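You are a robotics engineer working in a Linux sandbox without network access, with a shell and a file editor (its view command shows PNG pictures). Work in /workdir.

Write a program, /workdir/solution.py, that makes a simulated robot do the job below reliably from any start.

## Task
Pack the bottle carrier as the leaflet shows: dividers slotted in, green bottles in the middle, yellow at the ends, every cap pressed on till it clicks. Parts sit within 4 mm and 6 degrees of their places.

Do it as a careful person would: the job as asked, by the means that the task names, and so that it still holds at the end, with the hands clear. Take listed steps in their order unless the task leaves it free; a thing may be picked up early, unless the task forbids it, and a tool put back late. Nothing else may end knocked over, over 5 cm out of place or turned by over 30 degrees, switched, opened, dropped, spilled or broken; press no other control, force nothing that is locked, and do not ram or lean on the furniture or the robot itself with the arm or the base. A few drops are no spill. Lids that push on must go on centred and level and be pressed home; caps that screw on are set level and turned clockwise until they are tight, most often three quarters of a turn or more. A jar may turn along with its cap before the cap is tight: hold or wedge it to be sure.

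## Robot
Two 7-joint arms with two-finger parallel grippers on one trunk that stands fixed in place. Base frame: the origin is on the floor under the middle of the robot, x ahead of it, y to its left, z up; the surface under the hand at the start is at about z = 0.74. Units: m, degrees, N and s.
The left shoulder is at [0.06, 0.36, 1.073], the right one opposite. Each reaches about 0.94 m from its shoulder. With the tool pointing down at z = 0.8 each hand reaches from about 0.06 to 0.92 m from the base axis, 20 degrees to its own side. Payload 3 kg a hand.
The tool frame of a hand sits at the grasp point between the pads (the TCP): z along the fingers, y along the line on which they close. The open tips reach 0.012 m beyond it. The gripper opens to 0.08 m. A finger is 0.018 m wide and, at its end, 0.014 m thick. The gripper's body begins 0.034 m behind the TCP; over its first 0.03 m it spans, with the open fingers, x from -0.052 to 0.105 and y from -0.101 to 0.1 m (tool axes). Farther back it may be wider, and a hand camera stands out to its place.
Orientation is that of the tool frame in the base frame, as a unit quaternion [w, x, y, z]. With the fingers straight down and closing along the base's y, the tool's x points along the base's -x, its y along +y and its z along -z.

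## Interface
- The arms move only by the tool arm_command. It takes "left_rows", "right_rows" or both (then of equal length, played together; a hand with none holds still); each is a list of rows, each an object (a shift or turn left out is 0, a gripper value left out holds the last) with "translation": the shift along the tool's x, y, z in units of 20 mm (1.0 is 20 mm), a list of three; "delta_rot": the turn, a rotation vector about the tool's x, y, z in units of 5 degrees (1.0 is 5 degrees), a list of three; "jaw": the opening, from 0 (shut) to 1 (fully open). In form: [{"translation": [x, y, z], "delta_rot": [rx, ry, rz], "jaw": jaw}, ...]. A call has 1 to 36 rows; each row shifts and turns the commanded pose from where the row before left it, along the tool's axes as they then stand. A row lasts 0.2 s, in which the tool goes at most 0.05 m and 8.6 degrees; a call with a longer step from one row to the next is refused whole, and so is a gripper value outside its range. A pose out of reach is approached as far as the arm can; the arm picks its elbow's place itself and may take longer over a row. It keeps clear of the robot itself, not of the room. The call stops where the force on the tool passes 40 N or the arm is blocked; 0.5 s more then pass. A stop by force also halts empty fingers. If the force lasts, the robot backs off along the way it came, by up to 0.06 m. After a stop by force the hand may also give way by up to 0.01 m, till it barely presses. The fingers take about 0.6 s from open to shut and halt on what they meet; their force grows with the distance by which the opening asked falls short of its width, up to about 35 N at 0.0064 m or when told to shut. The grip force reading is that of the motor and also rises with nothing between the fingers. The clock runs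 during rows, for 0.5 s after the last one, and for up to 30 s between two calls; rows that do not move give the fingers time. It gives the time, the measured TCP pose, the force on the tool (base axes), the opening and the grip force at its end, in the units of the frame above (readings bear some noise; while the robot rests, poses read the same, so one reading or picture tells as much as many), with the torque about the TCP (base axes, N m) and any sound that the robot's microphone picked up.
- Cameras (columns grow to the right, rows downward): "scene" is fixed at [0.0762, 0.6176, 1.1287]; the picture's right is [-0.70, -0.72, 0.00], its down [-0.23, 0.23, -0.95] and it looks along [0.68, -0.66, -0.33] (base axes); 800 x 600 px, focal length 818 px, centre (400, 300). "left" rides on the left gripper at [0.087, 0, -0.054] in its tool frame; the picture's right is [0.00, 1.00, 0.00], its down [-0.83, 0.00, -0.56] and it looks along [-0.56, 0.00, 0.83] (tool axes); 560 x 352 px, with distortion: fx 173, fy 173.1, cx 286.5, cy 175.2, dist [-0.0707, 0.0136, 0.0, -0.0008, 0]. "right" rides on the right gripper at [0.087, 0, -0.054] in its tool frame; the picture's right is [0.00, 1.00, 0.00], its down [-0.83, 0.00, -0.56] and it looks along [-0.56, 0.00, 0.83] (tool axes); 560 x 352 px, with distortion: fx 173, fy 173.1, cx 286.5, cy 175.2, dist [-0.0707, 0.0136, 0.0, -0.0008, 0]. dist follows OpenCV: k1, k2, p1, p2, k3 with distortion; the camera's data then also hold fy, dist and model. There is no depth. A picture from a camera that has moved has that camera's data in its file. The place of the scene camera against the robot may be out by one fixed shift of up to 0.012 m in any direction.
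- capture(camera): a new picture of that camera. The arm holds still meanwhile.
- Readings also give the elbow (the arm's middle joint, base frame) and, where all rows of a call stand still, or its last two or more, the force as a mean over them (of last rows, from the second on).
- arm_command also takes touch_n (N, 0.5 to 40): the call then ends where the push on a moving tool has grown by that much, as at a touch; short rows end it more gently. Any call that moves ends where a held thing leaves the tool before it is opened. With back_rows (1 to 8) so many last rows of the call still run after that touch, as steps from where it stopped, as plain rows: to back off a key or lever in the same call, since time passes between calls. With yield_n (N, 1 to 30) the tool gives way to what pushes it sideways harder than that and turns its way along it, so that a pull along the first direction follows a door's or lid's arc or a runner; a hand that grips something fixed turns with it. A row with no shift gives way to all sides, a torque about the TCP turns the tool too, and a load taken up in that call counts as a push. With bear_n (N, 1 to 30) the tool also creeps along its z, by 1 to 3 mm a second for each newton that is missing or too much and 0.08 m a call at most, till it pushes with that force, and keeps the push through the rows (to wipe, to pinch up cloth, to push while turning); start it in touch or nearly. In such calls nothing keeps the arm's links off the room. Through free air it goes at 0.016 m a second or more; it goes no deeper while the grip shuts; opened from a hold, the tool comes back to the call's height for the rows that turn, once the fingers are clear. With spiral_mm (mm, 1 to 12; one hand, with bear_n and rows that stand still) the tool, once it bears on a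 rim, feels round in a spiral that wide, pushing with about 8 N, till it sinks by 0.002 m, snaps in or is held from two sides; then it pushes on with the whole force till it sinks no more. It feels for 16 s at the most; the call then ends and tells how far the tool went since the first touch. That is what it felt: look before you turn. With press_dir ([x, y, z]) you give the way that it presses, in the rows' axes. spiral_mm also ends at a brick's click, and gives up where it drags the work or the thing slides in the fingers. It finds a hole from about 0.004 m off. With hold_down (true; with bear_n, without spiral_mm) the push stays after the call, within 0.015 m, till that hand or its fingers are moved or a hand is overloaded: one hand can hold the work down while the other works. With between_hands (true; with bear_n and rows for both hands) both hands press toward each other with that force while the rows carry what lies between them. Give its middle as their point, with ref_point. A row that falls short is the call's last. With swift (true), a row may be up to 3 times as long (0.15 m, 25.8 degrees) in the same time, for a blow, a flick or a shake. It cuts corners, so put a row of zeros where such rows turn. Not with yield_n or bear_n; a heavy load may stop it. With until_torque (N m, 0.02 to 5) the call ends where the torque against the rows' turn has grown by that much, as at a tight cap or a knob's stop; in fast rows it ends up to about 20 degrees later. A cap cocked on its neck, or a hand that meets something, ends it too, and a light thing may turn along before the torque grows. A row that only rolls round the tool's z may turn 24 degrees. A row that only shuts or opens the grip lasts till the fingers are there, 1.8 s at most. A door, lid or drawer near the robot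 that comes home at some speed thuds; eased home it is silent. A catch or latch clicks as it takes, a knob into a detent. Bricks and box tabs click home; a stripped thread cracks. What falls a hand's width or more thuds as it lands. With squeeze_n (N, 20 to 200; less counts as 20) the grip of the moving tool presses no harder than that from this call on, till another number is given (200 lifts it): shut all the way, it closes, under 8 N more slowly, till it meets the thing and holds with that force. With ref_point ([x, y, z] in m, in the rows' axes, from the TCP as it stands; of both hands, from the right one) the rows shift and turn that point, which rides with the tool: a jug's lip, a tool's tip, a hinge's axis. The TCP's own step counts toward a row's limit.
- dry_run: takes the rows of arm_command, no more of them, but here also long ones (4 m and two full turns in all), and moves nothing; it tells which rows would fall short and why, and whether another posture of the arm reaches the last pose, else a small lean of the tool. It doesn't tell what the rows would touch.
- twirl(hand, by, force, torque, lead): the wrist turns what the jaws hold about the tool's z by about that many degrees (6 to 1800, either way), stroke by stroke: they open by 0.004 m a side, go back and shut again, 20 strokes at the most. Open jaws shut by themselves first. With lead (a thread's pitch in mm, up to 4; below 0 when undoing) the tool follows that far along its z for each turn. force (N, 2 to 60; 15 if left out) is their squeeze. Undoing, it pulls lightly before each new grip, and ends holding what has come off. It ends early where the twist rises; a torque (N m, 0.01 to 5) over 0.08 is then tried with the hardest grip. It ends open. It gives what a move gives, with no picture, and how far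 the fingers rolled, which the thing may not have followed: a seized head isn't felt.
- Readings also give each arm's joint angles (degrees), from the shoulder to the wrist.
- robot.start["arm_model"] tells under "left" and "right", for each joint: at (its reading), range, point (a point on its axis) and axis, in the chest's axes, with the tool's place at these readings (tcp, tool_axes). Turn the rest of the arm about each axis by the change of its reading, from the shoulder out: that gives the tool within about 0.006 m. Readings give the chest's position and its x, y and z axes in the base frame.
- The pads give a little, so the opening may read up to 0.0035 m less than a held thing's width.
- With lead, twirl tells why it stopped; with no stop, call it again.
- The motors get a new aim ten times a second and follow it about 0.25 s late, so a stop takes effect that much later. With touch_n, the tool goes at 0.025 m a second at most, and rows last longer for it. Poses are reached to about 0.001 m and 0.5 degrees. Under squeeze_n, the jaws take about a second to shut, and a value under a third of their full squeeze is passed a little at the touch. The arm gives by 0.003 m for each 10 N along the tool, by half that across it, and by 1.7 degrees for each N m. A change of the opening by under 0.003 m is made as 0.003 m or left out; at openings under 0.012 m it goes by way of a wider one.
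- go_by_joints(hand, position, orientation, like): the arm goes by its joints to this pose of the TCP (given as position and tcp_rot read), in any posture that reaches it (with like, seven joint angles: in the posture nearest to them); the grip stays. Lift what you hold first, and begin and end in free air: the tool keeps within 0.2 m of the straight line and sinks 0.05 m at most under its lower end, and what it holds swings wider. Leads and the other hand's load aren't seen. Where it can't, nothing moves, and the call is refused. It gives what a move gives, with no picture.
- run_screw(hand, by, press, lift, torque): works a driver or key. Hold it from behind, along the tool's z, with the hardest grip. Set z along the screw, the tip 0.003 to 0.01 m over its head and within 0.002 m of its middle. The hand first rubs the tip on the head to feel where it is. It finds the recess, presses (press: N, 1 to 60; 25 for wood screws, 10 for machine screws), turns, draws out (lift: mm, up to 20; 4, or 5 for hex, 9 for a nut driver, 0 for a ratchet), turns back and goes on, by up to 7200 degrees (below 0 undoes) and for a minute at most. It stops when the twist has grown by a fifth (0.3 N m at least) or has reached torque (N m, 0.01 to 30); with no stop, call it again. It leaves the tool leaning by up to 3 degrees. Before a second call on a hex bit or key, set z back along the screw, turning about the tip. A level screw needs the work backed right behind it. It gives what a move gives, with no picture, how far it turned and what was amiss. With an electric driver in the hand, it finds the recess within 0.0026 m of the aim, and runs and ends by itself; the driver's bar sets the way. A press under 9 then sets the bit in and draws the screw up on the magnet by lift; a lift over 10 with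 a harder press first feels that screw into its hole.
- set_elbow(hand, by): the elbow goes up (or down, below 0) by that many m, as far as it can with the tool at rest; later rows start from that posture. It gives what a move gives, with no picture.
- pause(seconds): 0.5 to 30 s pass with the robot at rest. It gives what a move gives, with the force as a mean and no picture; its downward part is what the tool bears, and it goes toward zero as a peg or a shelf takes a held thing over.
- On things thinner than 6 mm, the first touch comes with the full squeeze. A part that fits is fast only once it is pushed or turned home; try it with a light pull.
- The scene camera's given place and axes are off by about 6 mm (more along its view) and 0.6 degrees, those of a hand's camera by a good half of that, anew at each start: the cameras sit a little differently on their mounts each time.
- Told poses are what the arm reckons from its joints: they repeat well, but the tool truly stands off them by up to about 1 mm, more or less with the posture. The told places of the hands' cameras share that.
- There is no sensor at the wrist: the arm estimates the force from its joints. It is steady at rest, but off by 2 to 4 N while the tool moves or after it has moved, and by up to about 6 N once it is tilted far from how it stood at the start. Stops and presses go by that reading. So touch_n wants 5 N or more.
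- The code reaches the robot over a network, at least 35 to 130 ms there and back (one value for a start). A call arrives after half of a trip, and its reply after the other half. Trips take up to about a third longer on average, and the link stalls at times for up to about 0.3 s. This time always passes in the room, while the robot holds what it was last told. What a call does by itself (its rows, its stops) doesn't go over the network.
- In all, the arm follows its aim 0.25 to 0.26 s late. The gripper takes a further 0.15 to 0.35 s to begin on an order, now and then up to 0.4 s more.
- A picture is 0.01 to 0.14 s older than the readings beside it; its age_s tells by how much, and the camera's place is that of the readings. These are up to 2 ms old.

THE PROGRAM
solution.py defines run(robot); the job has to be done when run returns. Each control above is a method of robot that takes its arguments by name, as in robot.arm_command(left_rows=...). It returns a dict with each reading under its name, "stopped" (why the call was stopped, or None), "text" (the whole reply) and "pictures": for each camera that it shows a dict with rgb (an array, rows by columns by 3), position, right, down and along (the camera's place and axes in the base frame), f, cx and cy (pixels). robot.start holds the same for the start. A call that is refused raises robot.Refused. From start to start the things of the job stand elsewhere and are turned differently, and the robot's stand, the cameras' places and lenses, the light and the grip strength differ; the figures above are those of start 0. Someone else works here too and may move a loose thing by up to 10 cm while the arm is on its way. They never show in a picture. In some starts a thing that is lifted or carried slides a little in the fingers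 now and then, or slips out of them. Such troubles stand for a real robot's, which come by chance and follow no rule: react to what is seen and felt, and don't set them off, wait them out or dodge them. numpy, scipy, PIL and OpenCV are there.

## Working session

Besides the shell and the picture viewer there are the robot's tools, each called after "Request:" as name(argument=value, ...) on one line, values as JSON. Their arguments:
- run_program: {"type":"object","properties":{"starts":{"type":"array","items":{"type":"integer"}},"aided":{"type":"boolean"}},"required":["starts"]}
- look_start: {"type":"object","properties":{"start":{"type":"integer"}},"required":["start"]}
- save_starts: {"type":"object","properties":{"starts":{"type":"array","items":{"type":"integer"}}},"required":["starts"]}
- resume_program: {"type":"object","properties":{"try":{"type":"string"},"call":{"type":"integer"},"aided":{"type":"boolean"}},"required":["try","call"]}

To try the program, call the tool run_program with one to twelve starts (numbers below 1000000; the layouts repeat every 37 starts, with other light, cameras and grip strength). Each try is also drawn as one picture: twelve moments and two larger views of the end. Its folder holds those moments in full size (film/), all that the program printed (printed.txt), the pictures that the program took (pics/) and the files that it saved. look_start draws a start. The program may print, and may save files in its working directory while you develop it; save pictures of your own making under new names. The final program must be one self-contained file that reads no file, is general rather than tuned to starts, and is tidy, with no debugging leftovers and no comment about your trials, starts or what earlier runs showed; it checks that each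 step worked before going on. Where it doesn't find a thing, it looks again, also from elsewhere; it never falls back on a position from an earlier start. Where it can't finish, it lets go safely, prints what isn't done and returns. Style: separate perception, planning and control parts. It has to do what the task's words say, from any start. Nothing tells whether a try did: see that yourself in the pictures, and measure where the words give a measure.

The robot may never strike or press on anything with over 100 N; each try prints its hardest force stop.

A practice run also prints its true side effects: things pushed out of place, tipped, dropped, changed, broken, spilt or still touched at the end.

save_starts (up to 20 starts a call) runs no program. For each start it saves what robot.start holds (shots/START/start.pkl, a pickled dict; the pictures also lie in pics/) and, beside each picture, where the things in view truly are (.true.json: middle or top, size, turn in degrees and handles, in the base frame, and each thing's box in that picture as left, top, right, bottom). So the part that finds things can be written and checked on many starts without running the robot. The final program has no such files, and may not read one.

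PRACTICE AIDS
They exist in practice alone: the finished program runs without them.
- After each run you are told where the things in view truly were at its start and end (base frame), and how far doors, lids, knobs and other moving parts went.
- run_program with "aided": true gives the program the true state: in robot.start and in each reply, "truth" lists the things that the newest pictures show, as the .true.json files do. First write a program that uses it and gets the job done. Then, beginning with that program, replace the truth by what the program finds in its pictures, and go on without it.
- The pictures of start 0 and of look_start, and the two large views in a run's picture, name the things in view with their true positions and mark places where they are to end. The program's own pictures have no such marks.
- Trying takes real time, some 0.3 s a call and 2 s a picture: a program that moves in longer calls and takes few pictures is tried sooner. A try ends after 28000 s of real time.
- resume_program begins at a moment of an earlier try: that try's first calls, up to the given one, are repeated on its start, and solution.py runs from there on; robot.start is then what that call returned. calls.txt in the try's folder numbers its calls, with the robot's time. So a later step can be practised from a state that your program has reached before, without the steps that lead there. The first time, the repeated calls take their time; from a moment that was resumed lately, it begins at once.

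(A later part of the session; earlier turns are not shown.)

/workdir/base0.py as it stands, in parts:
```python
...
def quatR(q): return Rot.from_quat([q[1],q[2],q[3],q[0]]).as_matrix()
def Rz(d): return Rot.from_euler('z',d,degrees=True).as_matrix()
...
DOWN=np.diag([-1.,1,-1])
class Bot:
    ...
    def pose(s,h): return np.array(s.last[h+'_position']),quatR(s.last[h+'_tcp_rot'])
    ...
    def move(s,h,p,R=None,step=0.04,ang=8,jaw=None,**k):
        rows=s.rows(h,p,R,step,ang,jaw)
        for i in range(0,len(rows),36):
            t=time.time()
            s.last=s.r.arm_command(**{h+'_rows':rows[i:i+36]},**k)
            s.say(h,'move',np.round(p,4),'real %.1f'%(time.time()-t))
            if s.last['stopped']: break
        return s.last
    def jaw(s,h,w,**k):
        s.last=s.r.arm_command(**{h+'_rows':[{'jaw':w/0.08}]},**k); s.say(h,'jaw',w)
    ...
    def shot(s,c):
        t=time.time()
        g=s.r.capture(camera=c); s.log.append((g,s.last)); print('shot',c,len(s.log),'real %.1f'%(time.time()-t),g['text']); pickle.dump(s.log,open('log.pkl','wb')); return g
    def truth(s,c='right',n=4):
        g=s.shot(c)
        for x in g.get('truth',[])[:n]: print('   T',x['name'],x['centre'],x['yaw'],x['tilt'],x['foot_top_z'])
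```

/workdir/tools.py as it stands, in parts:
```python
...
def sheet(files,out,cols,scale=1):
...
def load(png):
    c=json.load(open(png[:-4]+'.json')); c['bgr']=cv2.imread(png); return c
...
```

View /workdir/tmp/a.png

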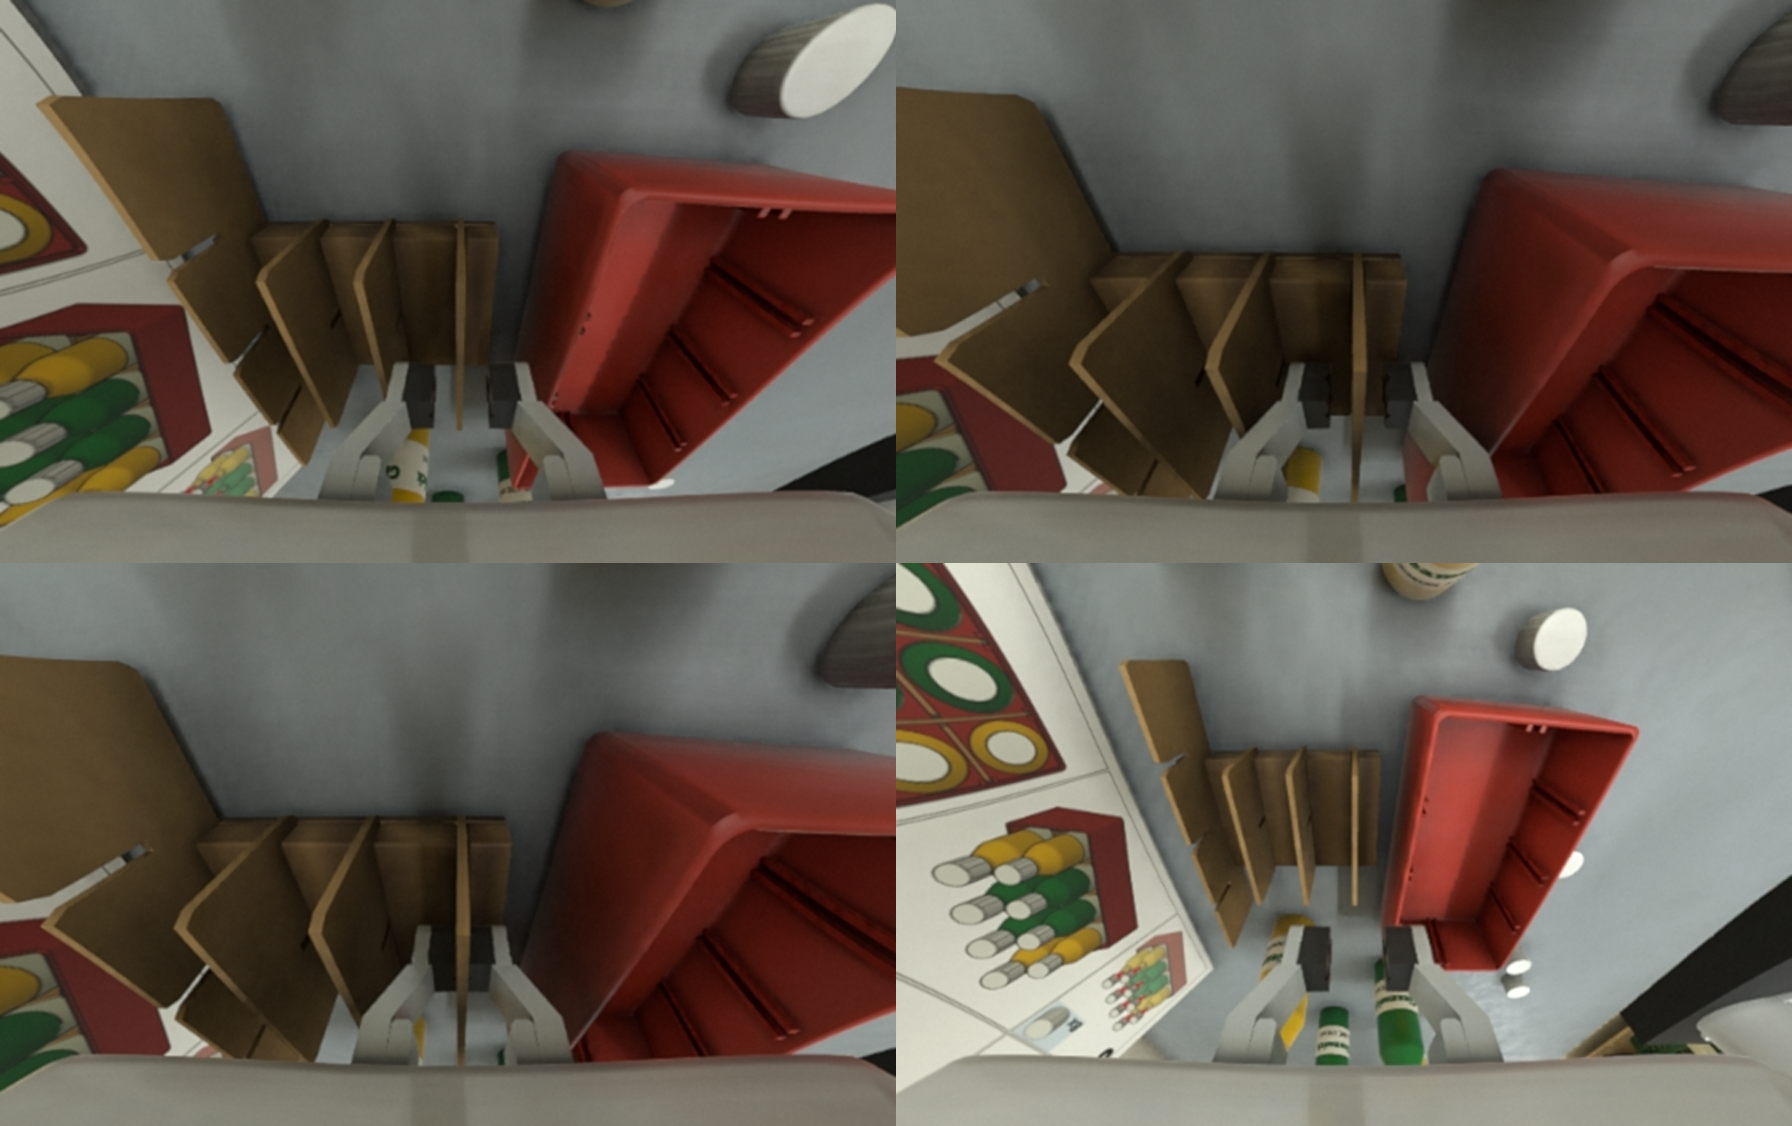

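View /workdir/tmp/b.png

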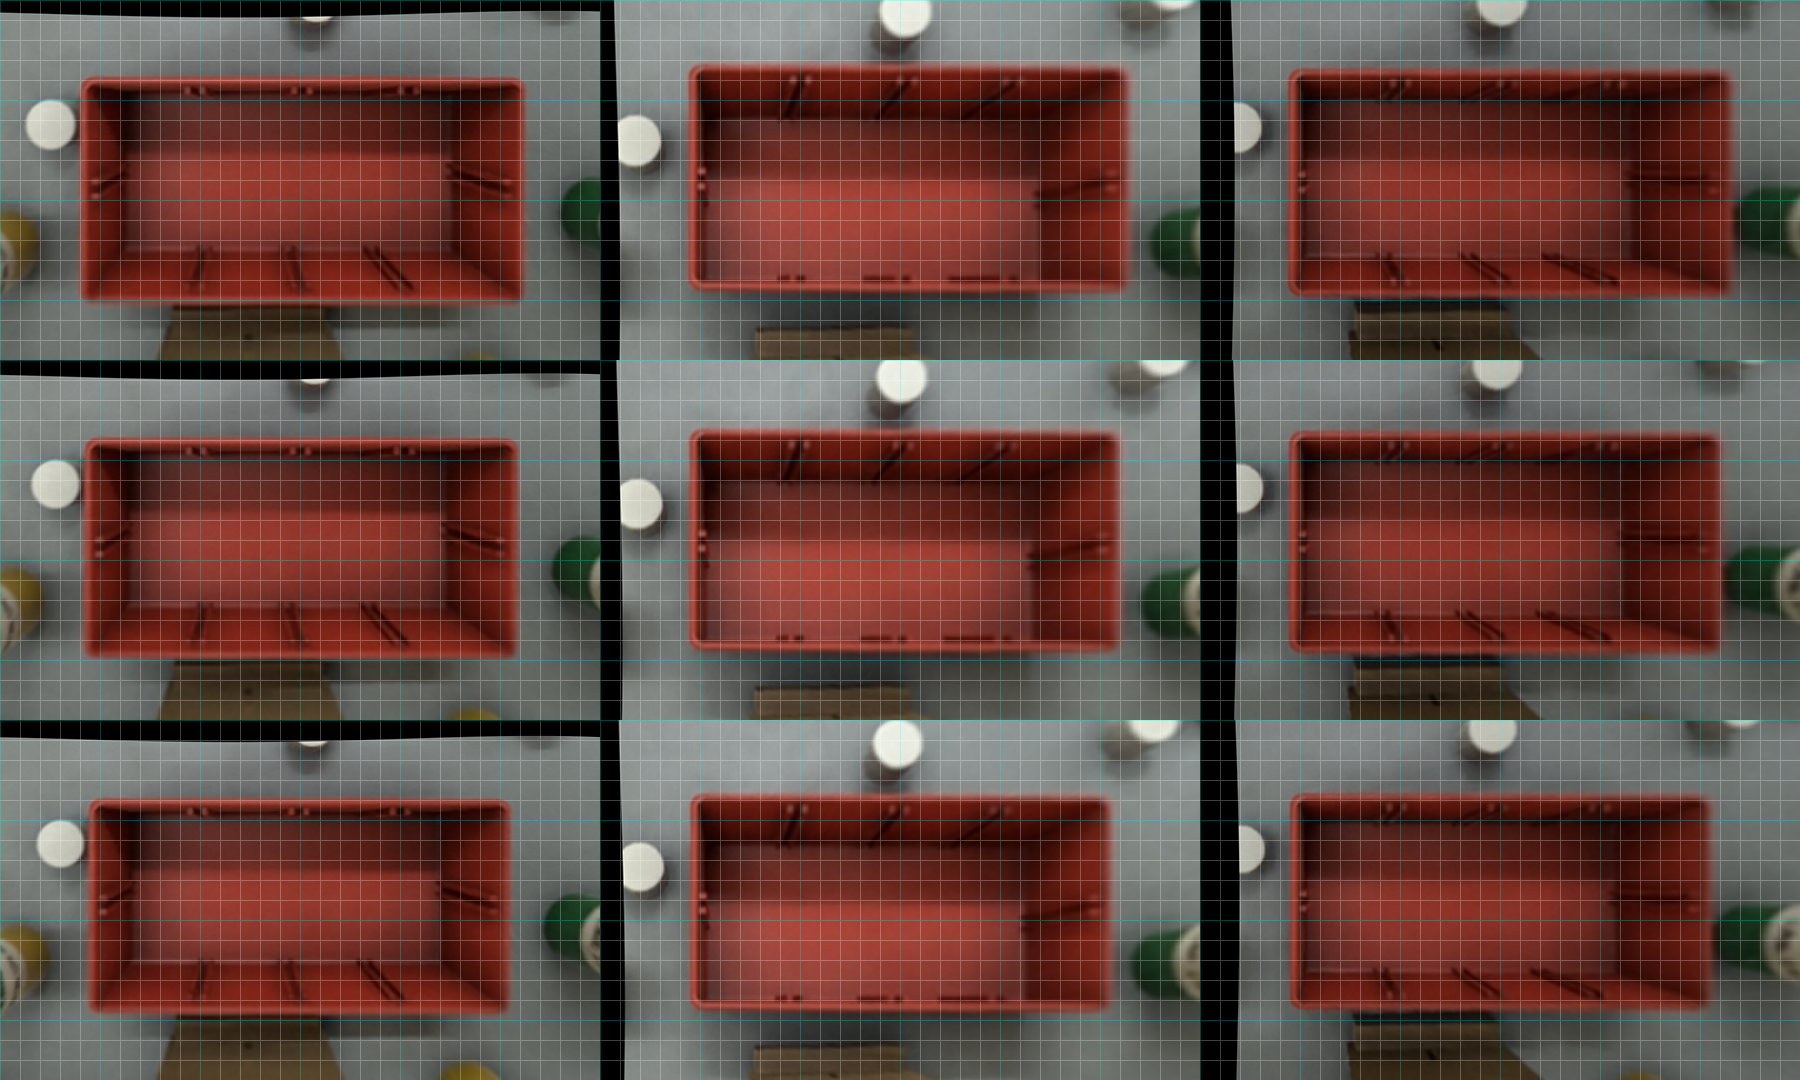

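```bash
cd /workdir; cat base0.py > solution.py; cat >> solution.py <<'E'
def err(b,h,p,R):
    p0,R0=b.pose(h); return np.round((p0-p)*1000,1), np.round(np.degrees(Rot.from_matrix(R0@R.T).as_rotvec()),2)
def run(robot):
    b=Bot(robot); say=b.say
    b.move('left',[0.45,0.40,1.1])
    R=Rz(90)@DOWN
    b.say=lambda *a:None
    for p in ([0.69,0,0.95],[0.6,-0.2,1.0],[0.72,0.03,0.92]):
        p=np.array(p)
        b.move('right',p,R); print('go',err(b,'right',p,R))
        b.last=robot.arm_command(right_rows=[{}]); print(' zero',err(b,'right',p,R))
        b.last=robot.pause(seconds=1); print(' pause',err(b,'right',p,R))
        for i in range(4):
            b.move('right',p,R); print(' corr',err(b,'right',p,R),b.last['right_ft_force'])
    for ax in range(3):
      for i in range(5):
        t=[0,0,0]; t[ax]=0.3/20
        b.last=robot.arm_command(right_rows=[{'translation':t}]); print(' step',ax,err(b,'right',p,R))
    for i in range(4):
        b.last=robot.arm_command(right_rows=[{'delta_rot':[0,0,0.04]}]); print(' rot',err(b,'right',p,R))
    b.say=say
    b.move('right',[0.6395,-0.025,0.92],R,jaw=0.25)
    b.move('right',[0.6395,-0.025,0.795],R,step=0.02,touch_n=8)
    b.jaw('right',0); b.shot('right')
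    b.move('right',[0.55,-0.025,0.795],R,step=0.01); b.shot('right')
    b.jaw('right',0.02); b.move('right',b.pose('right')[0]+[0,0,0.12]); b.shot('right')
    R=Rz(92)@DOWN
    b.move('right',[0.787,-0.035,0.90],R)
    b.move('right',[0.787,-0.035,0.785],R,step=0.02); b.jaw('right',0)
    b.move('right',[0.69,-0.035,0.785],R,step=0.01); b.truth()
    b.jaw('right',0.02); b.move('right',b.pose('right')[0]+[0,0,0.12]); b.shot('right')
E
```

```text
(no output)
```

Request:
run_program(starts=[0], aided=true)

```text
start 0: the program ran to its end; ended at 62 s after 58 calls; force stops 0; side effects: none; picture: runs/006_start0/film.png
truly, at the start (base frame, m): long divider middle [0.889, -0.022, 0.773], turned -88.0 degrees; short divider middle [0.787, -0.025, 0.773], turned -88.0 degrees; short divider middle [0.821, -0.024, 0.773], turned -88.0 degrees; short divider middle [0.855, -0.023, 0.773], turned -88.0 degrees; refill bottle middle [0.718, 0.194, 0.809], turned -72.0 degrees; refill bottle middle [0.832, 0.122, 0.809], turned -29.0 degrees; refill bottle middle [0.685, 0.331, 0.809], turned -15.0 degrees; refill bottle middle [0.792, 0.323, 0.809], turned 78.0 degrees; refill bottle middle [0.74, -0.179, 0.809], turned 96.0 degrees; refill bottle middle [0.847, -0.21, 0.809], turned 169.0 degrees; refill bottle middle [0.689, -0.318, 0.809], turned -164.0 degrees; refill bottle middle [0.803, -0.325, 0.809], turned -103.0 degrees; bottle cap middle [0.588, 0.014, 0.751], turned 177.0 degrees; bottle cap middle [0.549, 0.225, 0.751], turned 131.0 degrees; bottle cap middle [0.572, 0.167, 0.751], turned -39.0 degrees; bottle cap middle [0.584, 0.365, 0.751], turned -23.0 degrees
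truly, at the end (base frame, m): long divider middle [0.792, -0.022, 0.773], turned -88.0 degrees; short divider middle [0.69, -0.025, 0.773], turned -88.0 degrees; short divider middle [0.724, -0.025, 0.773], turned -88.0 degrees; short divider middle [0.759, -0.023, 0.773], turned -88.0 degrees; refill bottle middle [0.718, 0.194, 0.809], turned -72.0 degrees; refill bottle middle [0.832, 0.122, 0.809], turned -29.0 degrees; refill bottle middle [0.685, 0.331, 0.809], turned -15.0 degrees; refill bottle middle [0.792, 0.323, 0.809], turned 78.0 degrees; refill bottle middle [0.74, -0.179, 0.809], turned 96.0 degrees; refill bottle middle [0.847, -0.21, 0.809], turned 169.0 degrees; refill bottle middle [0.689, -0.318, 0.809], turned -164.0 degrees; refill bottle middle [0.803, -0.325, 0.809], turned -103.0 degrees; bottle cap middle [0.534, 0.013, 0.751], turned 171.0 degrees; bottle cap middle [0.549, 0.225, 0.751], turned 131.0 degrees; bottle cap middle [0.572, 0.167, 0.751], turned -39.0 degrees; bottle cap middle [0.584, 0.365, 0.751], turned -23.0 degrees
6, 98.5, -11.5, 51.8, -53.0] None [] []
right move [ 0.6395 -0.025   0.795 ] real 2.3 t 46.2 [0.6401, -0.0241, 0.7957] [-0.002, -0.706, 0.708, 0.002] F [-0.9, -0.7, -0.6] w 0.0195 0.1 q [16.9, 44.3, 14.5, 97.2, -15.4, 40.8, -50.7] None [] []
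right jaw 0 t 47.5 [0.6399, -0.024, 0.7948] [-0.001, -0.707, 0.708, -0.001] F [-0.3, -0.2, 0.3] w 0.004 34.9 q [17.1, 44.2, 14.4, 97.4, -15.6, 40.4, -50.5] None [] []
shot right 1 real 0.3 taken
right move [ 0.55  -0.025  0.795] real 3.0 t 50.0 [0.5497, -0.0245, 0.795] [0.001, 0.707, -0.707, -0.001] F [-0.4, -3.1, 1.3] w 0.004 35.1 q [18.6, 34.4, 15.3, 116.3, -16.5, 31.4, -44.4] None [] []
shot right 2 real 0.4 taken
right jaw 0.02 t 51.2 [0.5499, -0.0244, 0.795] [-0.001, -0.707, 0.708, 0.001] F [-0.2, -2.5, 1.2] w 0.02 0.1 q [18.6, 34.4, 15.3, 116.3, -16.5, 31.4, -44.4] None [] []
right move [ 0.5499 -0.0244  0.915 ] real 0.6 t 52.4 [0.5504, -0.0254, 0.9149] [-0.001, -0.707, 0.708, 0.001] F [-1.8, -0.6, -1.1] w 0.02 0.0 q [14.6, 20.4, 20.4, 117.3, -10.0, 44.0, -48.9] None [] []
shot right 3 real 0.3 taken
right move [ 0.787 -0.035  0.9  ] real 0.8 t 54.3 [0.7867, -0.0347, 0.9015] [-0.002, 0.719, -0.695, -0.002] F [-2.1, -1.0, -0.3] w 0.02 0.1 q [17.3, 62.7, 14.8, 46.0, -13.4, 72.4, -63.7] None [] []
right move [ 0.787 -0.035  0.785] real 0.8 t 56.2 [0.7863, -0.0348, 0.7847] [-0.002, 0.719, -0.695, 0.003] F [-0.9, 1.2, 0.3] w 0.02 0.1 q [18.3, 73.4, 13.3, 43.5, -14.4, 63.9, -63.5] None [] []
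right jaw 0 t 57.3 [0.7863, -0.035, 0.7845] [-0.001, 0.719, -0.695, 0.004] F [-1.1, 0.9, -0.3] w 0.003 34.8 q [18.3, 73.4, 13.2, 43.6, -14.5, 63.9, -63.5] None [] []
right move [ 0.69  -0.035  0.785] real 5.3 t 59.9 [0.6905, -0.0356, 0.7856] [0.001, 0.722, -0.692, -0.003] F [-0.4, -0.3, -0.8] w 0.003 35.1 q [15.2, 51.5, 14.6, 85.4, -15.6, 45.4, -56.8] None [] []
shot right 4 real 0.4 taken
   T long divider [0.792, -0.022, 0.773] -88.0 0 [0.745, 0.801]
   T short divider [0.69, -0.025, 0.775] -88.0 1 [0.746, 0.803]
   T short divider [0.724, -0.025, 0.773] -88.0 0 [0.745, 0.801]
   T short divider [0.759, -0.023, 0.773] -88.0 0 [0.745, 0.801]
right jaw 0.02 t 61.1 [0.6905, -0.0356, 0.7855] [0.001, 0.722, -0.692, -0.004] F [-0.5, -0.2, -0.7] w 0.02 0.0 q [15.2, 51.5, 14.6, 85.4, -15.6, 45.4, -56.8] None [] []
right move [ 0.6905 -0.0356  0.9055] real 0.7 t 62.3 [0.6902, -0.0359, 0.9057] [0.001, 0.722, -0.692, -0.004] F [-0.6, 0.3, -1.7] w 0.02 0.0 q [13.3, 39.8, 17.3, 86.9, -13.0, 55.5, -58.1] None [] []
shot right 5 real 0.3 taken
```

```bash
cd /workdir; cut -c1-170 runs/006_start0/printed.txt | head -44
```

```text
left move [0.45 0.4  1.1 ] real 0.8 t 1.8 [0.4494, 0.4, 1.1005] [0.001, 0.001, 1.0, -0.002] F [-0.2, 0.5, -1.5] w 0.08 0.1 q [2.7, -29.3, -7.7, 143.2, -3.9, 65.8, -2.6] N
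go (array([-0.3,  0.9,  0.3]), array([0. , 0. , 0.4]))
 zero (array([-1. , -0. , -0.2]), array([0.  , 0.16, 0.  ]))
 pause (array([-1. , -0. , -0.1]), array([0.  , 0.16, 0.  ]))
 corr (array([ 0.7,  0.1, -0.2]), array([0.  , 0.16, 0.  ])) [-1.0, 0.1, -0.4]
 corr (array([ 0.7,  0.3, -0.1]), array([0.  , 0.16, 0.  ])) [-0.9, 0.0, 0.0]
 corr (array([-1.1,  0.2,  1. ]), array([-0.  , -0.65,  0.  ])) [-1.6, 0.2, -1.2]
 corr (array([ 0.1, -0.6,  0.1]), array([0., 0., 0.])) [0.0, -0.4, -0.5]
go (array([ 0.3, -0.1, -0.9]), array([ 0.24, -0.08,  0.  ]))
 zero (array([ 0.5,  0.7, -0.6]), array([0., 0., 0.]))
 pause (array([ 0.6,  0.7, -0.6]), array([0., 0., 0.]))
 corr (array([-0.1, -0.4,  0.5]), array([ 0.  ,  0.  , -0.16])) [1.0, 1.3, 0.3]
 corr (array([ 0. , -0.3,  0.5]), array([0., 0., 0.])) [1.2, 1.1, 0.2]
 corr (array([ 0.1, -0.1, -0.7]), array([0., 0., 0.])) [0.4, 0.0, 0.7]
 corr (array([-0.6,  0.5,  0.4]), array([0., 0., 0.])) [0.0, -0.4, -0.4]
go (array([-1.2,  0.1, -0.5]), array([-0.08,  0.08, -0.16]))
 zero (array([-1.2,  0.3, -0.8]), array([0., 0., 0.]))
 pause (array([-1.2,  0.3, -0.8]), array([0., 0., 0.]))
 corr (array([0.2, 0.5, 0.2]), array([0., 0., 0.])) [0.1, 0.1, -0.6]
 corr (array([0.2, 0.5, 0.1]), array([0., 0., 0.])) [-0.2, 0.1, -0.6]
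 corr (array([ 0.2, -0.7,  0.3]), array([0., 0., 0.])) [-0.5, 0.7, -1.4]
 corr (array([-0.5, -0.1, -0.6]), array([0., 0., 0.])) [-0.4, -0.5, -2.1]
 step 0 (array([-0.5, -0.2, -0.5]), array([0., 0., 0.]))
 step 0 (array([ 0.3, -0.9, -0.9]), array([0., 0., 0.]))
 step 0 (array([ 0.3, -0.9, -0.9]), array([0., 0., 0.]))
 step 0 (array([ 0.3, -0.9, -0.8]), array([0., 0., 0.]))
 step 0 (array([-0.5, -1.5, -0.6]), array([0., 0., 0.]))
 step 1 (array([-0.6, -1.6, -0.6]), array([0., 0., 0.]))
 step 1 (array([-0.6, -1.6, -0.6]), array([0., 0., 0.]))
 step 1 (array([-0.6, -1.6, -0.6]), array([0., 0., 0.]))
 step 1 (array([-0.6, -1.6, -0.6]), array([0., 0., 0.]))
 step 1 (array([-2. , -1.5, -0.7]), array([0., 0., 0.]))
 step 2 (array([-1.9, -1.5, -0.7]), array([0., 0., 0.]))
 step 2 (array([-1.9, -1.5, -0.7]), array([0., 0., 0.]))
 step 2 (array([-1.8, -1.6, -1.8]), array([0., 0., 0.]))
 step 2 (array([-1.8, -1.6, -1.7]), array([0., 0., 0.]))
 step 2 (array([-1.8, -1.6, -1.8]), array([0., 0., 0.]))
 rot (array([-1.8, -1.6, -1.7]), array([0., 0., 0.]))
 rot (array([-1.8, -1.6, -1.8]), array([0., 0., 0.]))
 rot (array([-1.8, -1.6, -1.8]), array([ 0.  ,  0.  , -0.49]))
 rot (array([-1.8, -1.6, -1.7]), array([ 0.  ,  0.  , -0.49]))
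right move [ 0.6395 -0.025   0.92  ] real 0.5 t 40.6 [0.6391, -0.0255, 0.9193] [-0.001, -0.707, 0.708, 0.001] F [-0.1, 0.6, -0.8] w 0.0195 0.2 q [14.7, 31.6, 17.6, 98.5, 
right move [ 0.6395 -0.025   0.795 ] real 2.3 t 46.2 [0.6401, -0.0241, 0.7957] [-0.002, -0.706, 0.708, 0.002] F [-0.9, -0.7, -0.6] w 0.0195 0.1 q [16.9, 44.3, 14.5, 97.2,
right jaw 0 t 47.5 [0.6399, -0.024, 0.7948] [-0.001, -0.707, 0.708, -0.001] F [-0.3, -0.2, 0.3] w 0.004 34.9 q [17.1, 44.2, 14.4, 97.4, -15.6, 40.4, -50.5] None [] []
```

```bash
cd /workdir; python3 -c "
from tools import *
def z(f,b,s): 
    im=cv2.imread(f); return cv2.resize(im[b[1]:b[3],b[0]:b[2]],None,fx=s,fy=s,interpolation=cv2.INTER_NEAREST)
f=sorted(glob.glob('runs/006_start0/pics/*_right.png'))[1:]
sheet([z('runs/004_start0/pics/010_right.png',(70,0,220,100),6),z('runs/004_start0/pics/008_right.png',(140,20,290,120),6),z('runs/005_start0/pics/'+sorted(glob.glob('runs/005_start0/pics/*_right.png'))[2].split('/')[-1],(410,120,560,220),6),z(f[2],(205,200,355,300),6)],'tmp/a.png',2)
sheet([f[0],f[2],f[3],f[4]],'tmp/b.png',2,1.3)
"
```

```text
(no output)
```

View /workdir/tmp/a.png

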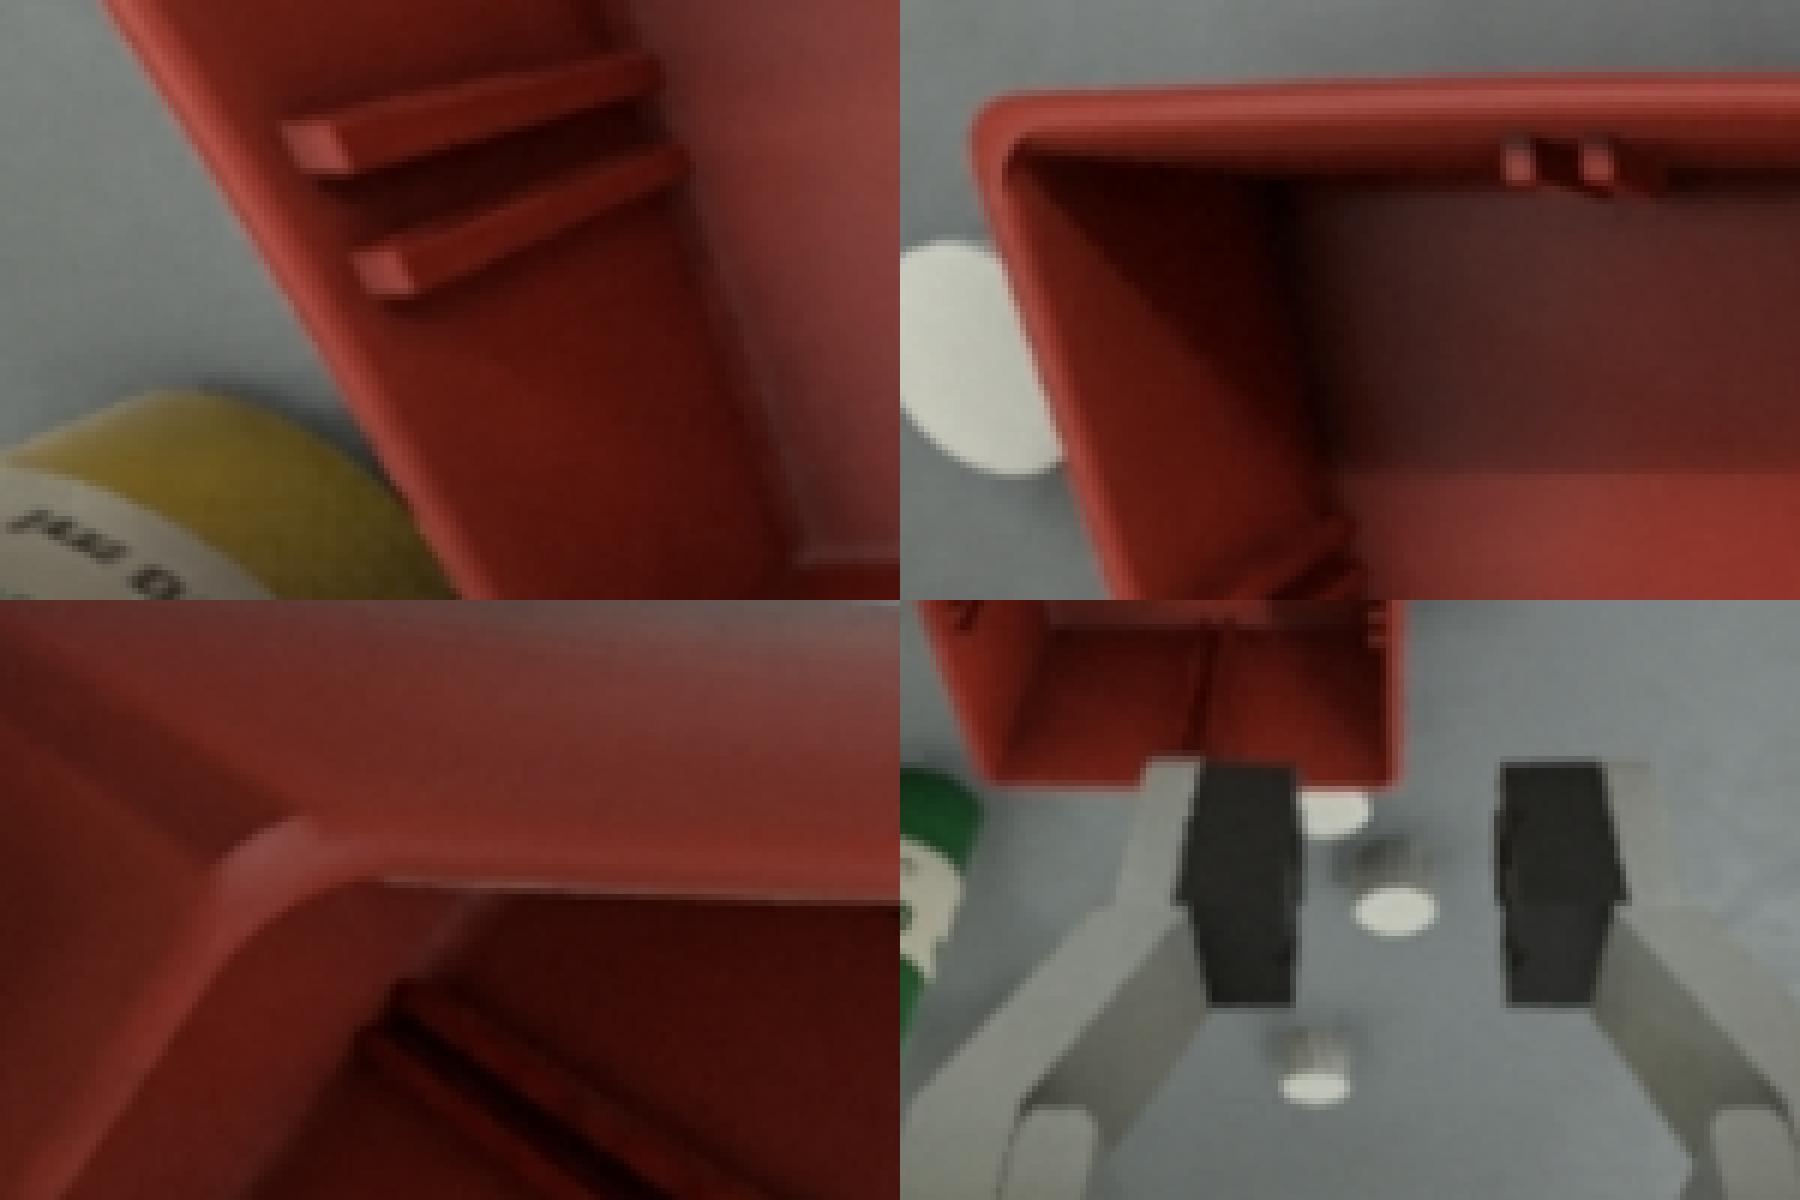

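```bash
cd /workdir; python3 -c "
from tools import *
from base0 import *
A=[]
for s in range(20):
    d=pickle.load(open(f'shots/{s}/start.pkl','rb'))
    for h in ('left','right'):
        c=d['pictures'][h]; R=quatR(d[h+'_tcp_rot']); p=np.array(d[h+'_position'])
        A.append(np.r_[R.T@(c['position']-p),R.T@c['right'],R.T@c['along'],c['f'],c['fy'],c['cx'],c['cy'],c['dist'],d[h+'_gripper_width']])
A=np.array(A); np.set_printoptions(precision=5,suppress=True,linewidth=200); print(A.mean(0)); print(A.std(0))
def z(f,b,s): 
    im=cv2.imread(f); return cv2.resize(im[b[1]:b[3],b[0]:b[2]],None,fx=s,fy=s,interpolation=cv2.INTER_NEAREST)
sheet([np.hstack([z(f'shots/{s}/pics/000_{h}.png',(170,210,240,285),6),z(f'shots/{s}/pics/000_{h}.png',(333,210,403,285),6)]) for s in (0,5,9) for h in ('left','right')],'tmp/a.png',2)
sheet([f'shots/{s}/pics/000_{h}.png' for s in (1,2,4,5,9,11) for h in ('left','right')],'tmp/b.png',3)
"
```

```text
[  0.08664  -0.00003  -0.05332   0.00004   1.        0.0001   -0.56197  -0.00007   0.82715 173.      173.1     286.5     175.2      -0.0707    0.0136    0.       -0.0008    0.        0.07998]
[0.00105 0.00092 0.00025 0.00113 0.00001 0.00081 0.00072 0.00099 0.00049 0.      0.      0.      0.      0.      0.      0.      0.      0.      0.00007]
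```

View /workdir/tmp/a.png

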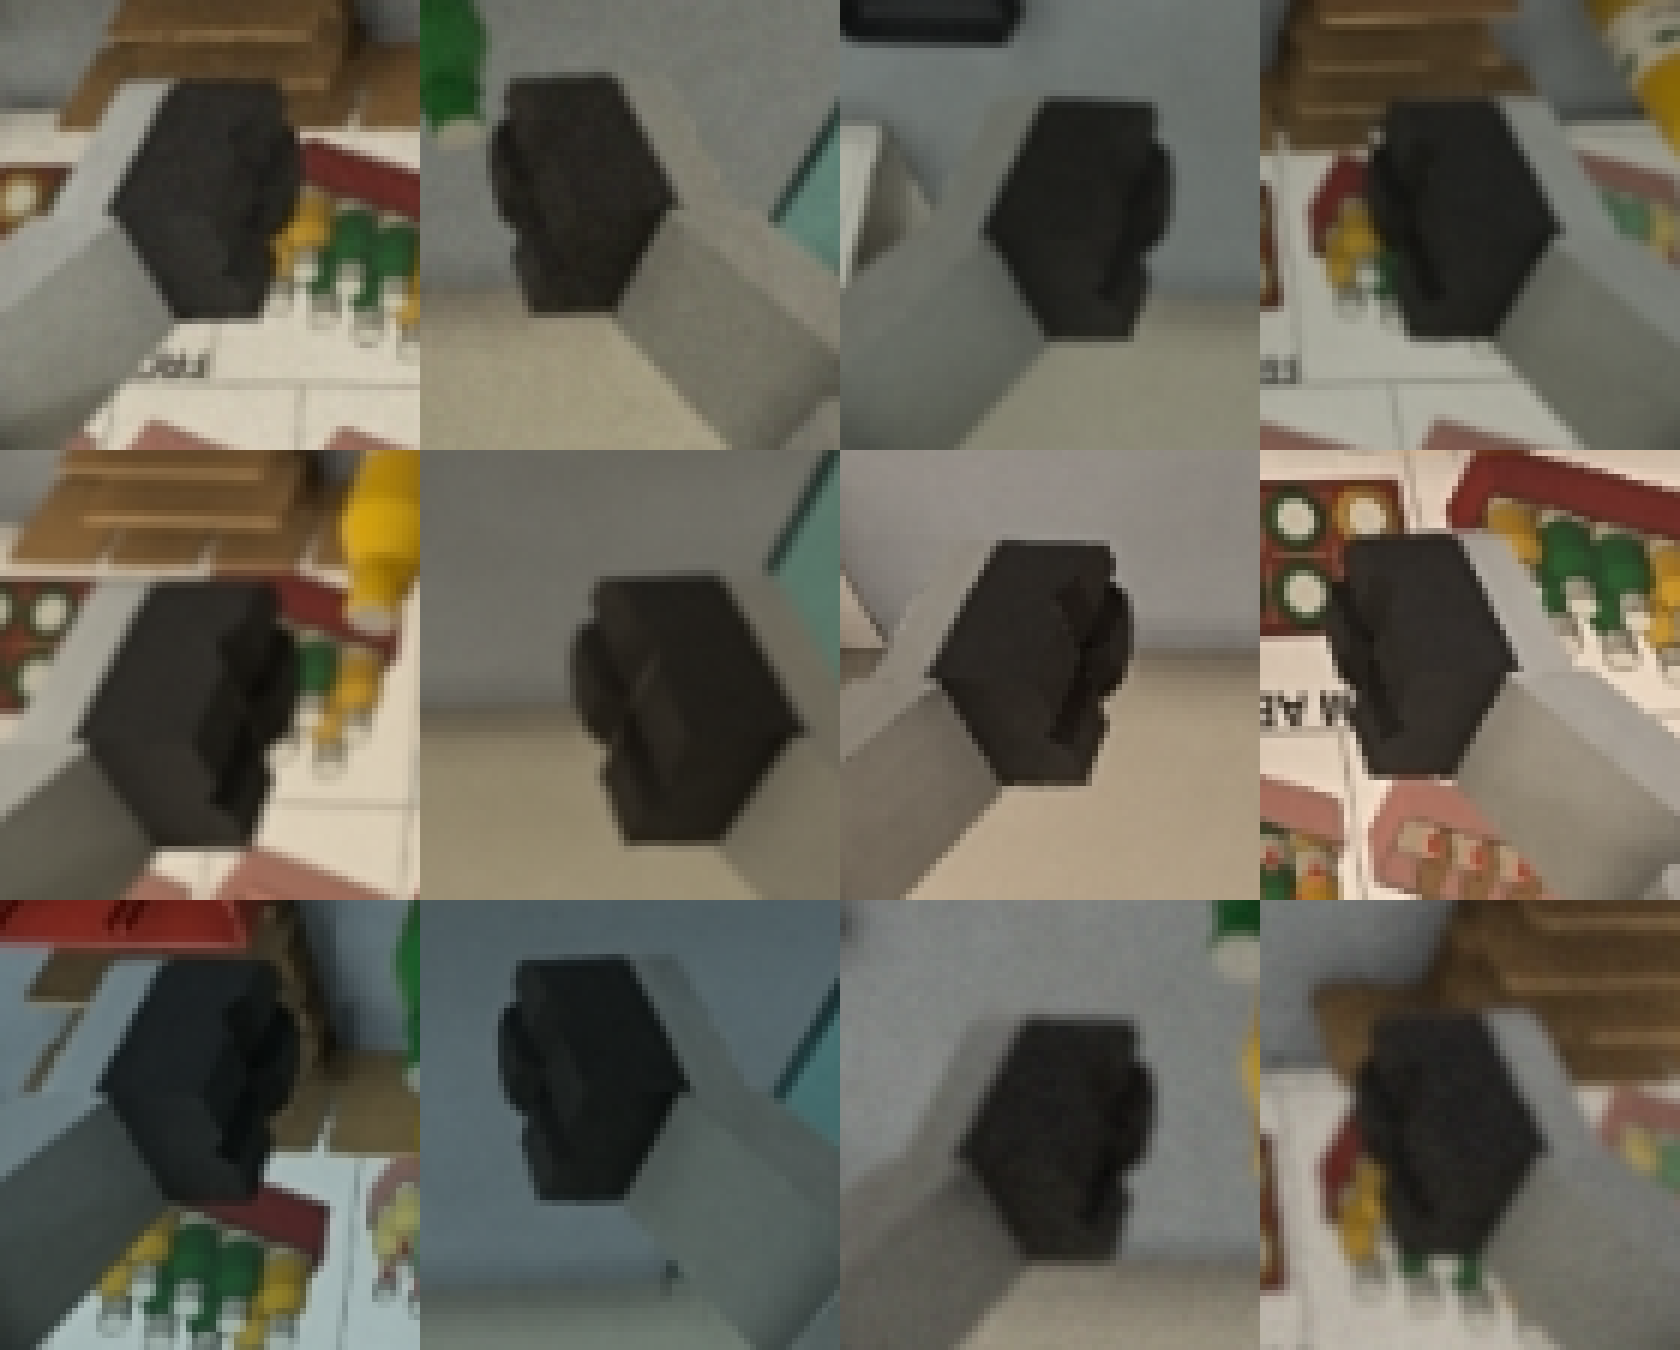

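View /workdir/tmp/b.png

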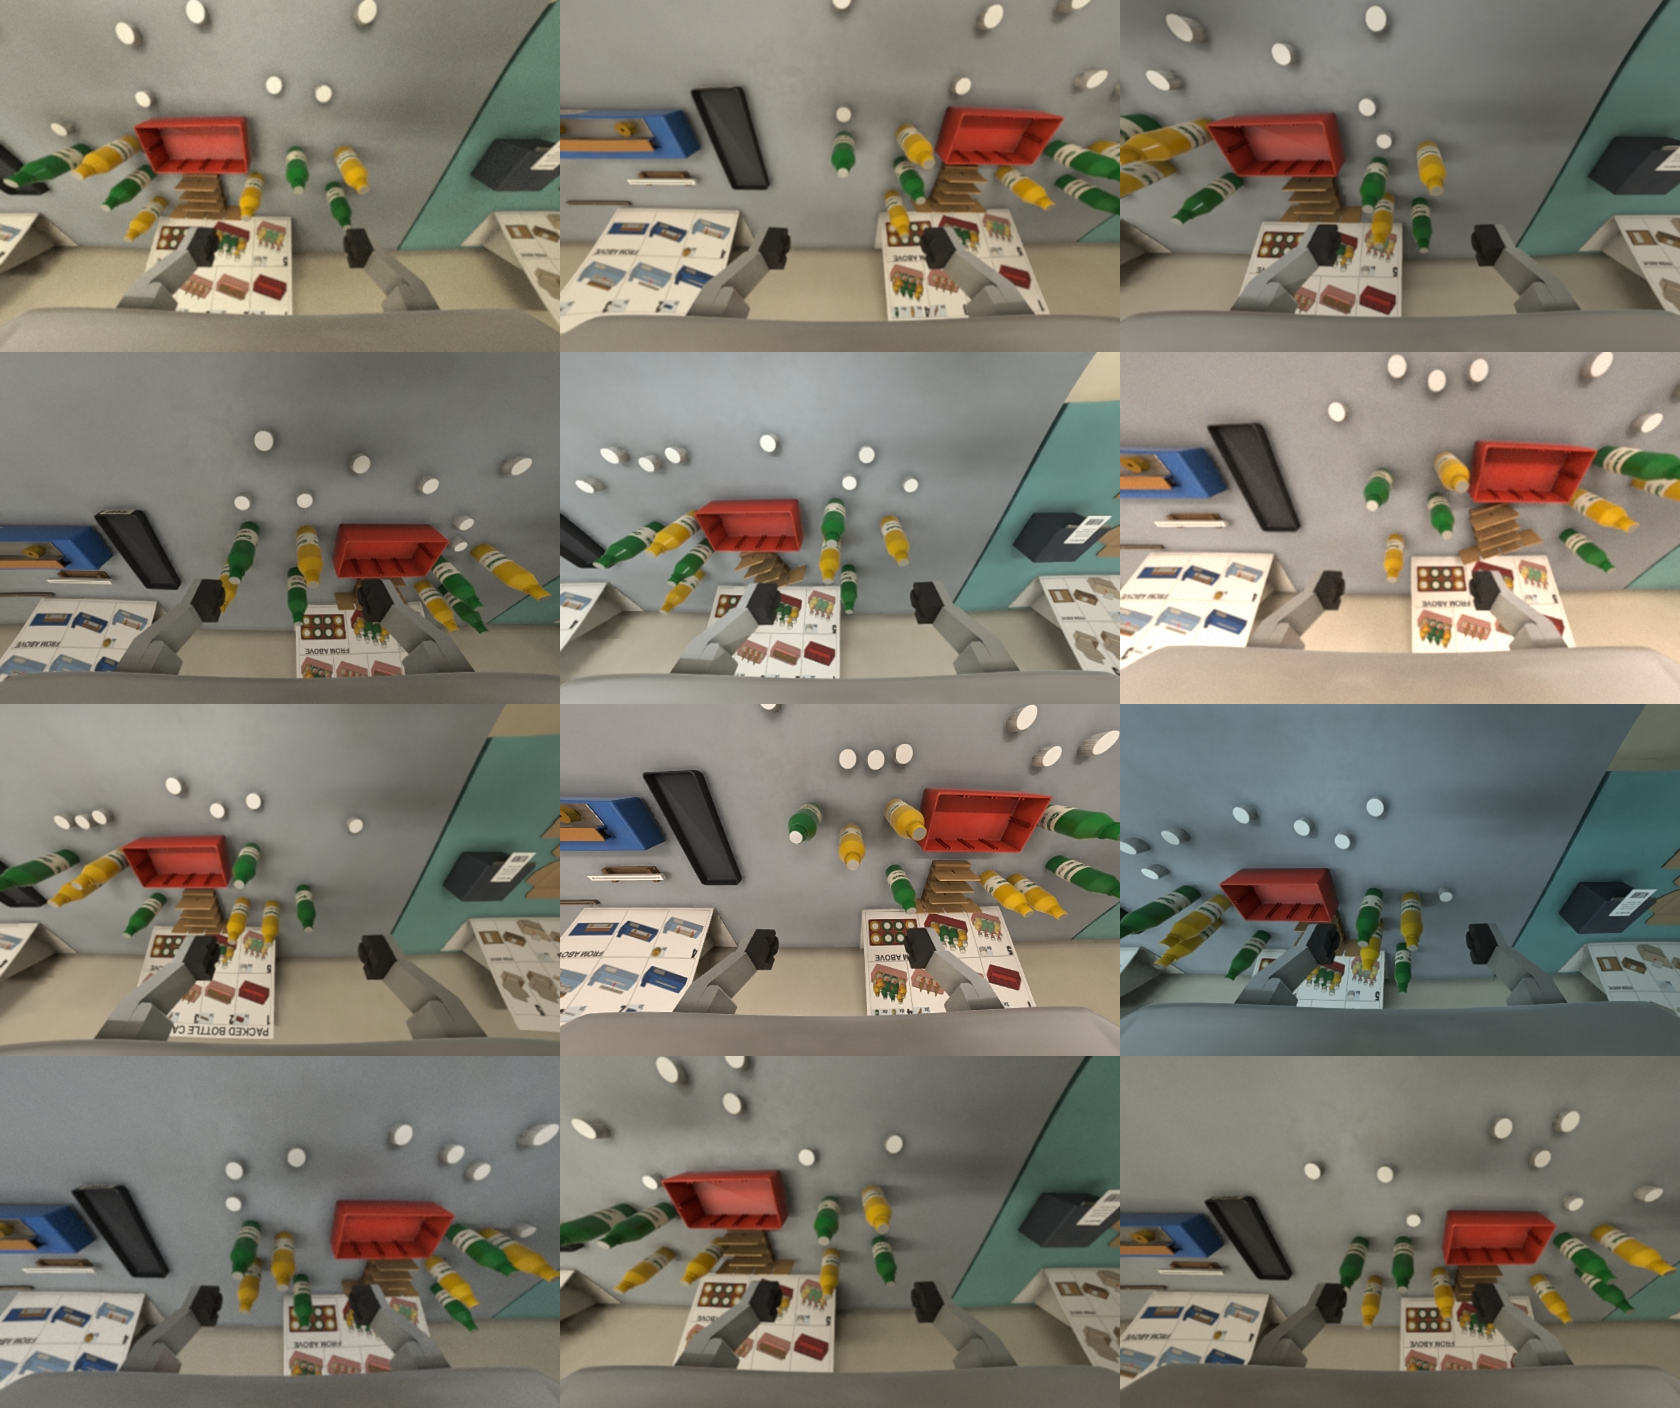

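```bash
cd /workdir; python3 -c "
from tools import *
from base0 import *
np.set_printoptions(precision=5,suppress=True,linewidth=200)
for run in ('004','006'):
  L=pickle.load(open(f'runs/{run}_start0/log.pkl','rb'))
  print(L[0][0].keys())
  for g,d in L:
    h='right'
    if h not in g['pictures']: continue
    c=g['pictures'][h]; R=quatR(d[h+'_tcp_rot']); p=np.array(d[h+'_position'])
    print(np.r_[R.T@(c['position']-p),R.T@c['right'],R.T@c['along']],c['age_s'])
for s in range(4):
    d=pickle.load(open(f'shots/{s}/start.pkl','rb'))
    for h in ('left','right'):
        c=d['pictures'][h]; R=quatR(d[h+'_tcp_rot']); p=np.array(d[h+'_position'])
        print(s,h,np.r_[R.T@(c['position']-p),R.T@c['right'],R.T@c['along']])
"
```

```text
dict_keys(['stopped', 'text', 'taken', 'truth', 'pictures'])
[ 0.087  -0.0016 -0.0533  0.      1.      0.0006 -0.5614 -0.0004  0.8275] 0.024
[ 0.0867 -0.001  -0.053   0.0001  1.      0.0008 -0.5611 -0.0005  0.8277] 0.029
[ 0.0867 -0.001  -0.0532  0.0003  1.      0.0008 -0.5611 -0.0005  0.8278] 0.045
[ 0.08701 -0.001   -0.05312  0.00034  1.       0.00119 -0.56217 -0.00077  0.82708] 0.017
[ 0.08763  0.00022 -0.05303 -0.0005   1.      -0.00052 -0.56102  0.00017  0.82773] 0.047
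[ 0.08723  0.00048 -0.05292 -0.00027  1.00002 -0.00045 -0.56193  0.00028  0.8272 ] 0.045
[ 0.0877   0.00005 -0.0534  -0.00116  1.      -0.00343 -0.56152  0.00226  0.82749] 0.031
dict_keys(['stopped', 'text', 'taken', 'truth', 'pictures'])
[ 0.08765 -0.00002 -0.05325  0.00032  1.      -0.0021  -0.56314  0.00189  0.82631] 0.027
[ 0.0877   0.00015 -0.0534  -0.001    1.       0.00013 -0.5613  -0.00064  0.8276 ] 0.039
[ 0.0879   0.00043 -0.0536  -0.00029  1.       0.00053 -0.5616  -0.00055  0.8274 ] 0.045
[ 0.08773  0.00012 -0.05326 -0.00033  1.00002 -0.0026  -0.56226  0.00203  0.82699] 0.027
[ 0.08765  0.0002  -0.05329 -0.00023  1.00002 -0.00042 -0.56124  0.00028  0.82759] 0.02
0 left [ 0.08659  0.00083 -0.05377  0.0007   1.       0.0014  -0.56025 -0.00078  0.82832]
0 right [ 0.0867 -0.001  -0.0532  0.0001  1.      0.0006 -0.5613 -0.0004  0.8275]
1 left [ 0.086   0.0008 -0.0537 -0.0004  1.      0.0002 -0.5626 -0.0004  0.8268]
1 right [ 0.088  -0.0003 -0.0534  0.0001  1.     -0.0003 -0.5623  0.0003  0.8269]
2 left [ 0.08509 -0.00023 -0.05327  0.001    1.       0.0008  -0.56145 -0.00012  0.82762]
2 right [ 0.08779  0.0013  -0.05298  0.       1.00003 -0.00021 -0.56136  0.00026  0.82752]
3 left [ 0.0854  0.0004 -0.0535 -0.0014  1.     -0.0002 -0.563  -0.0007  0.8264]
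3 right [ 0.0881  0.0002 -0.0529 -0.0005  1.      0.     -0.5631 -0.0002  0.8263]
```

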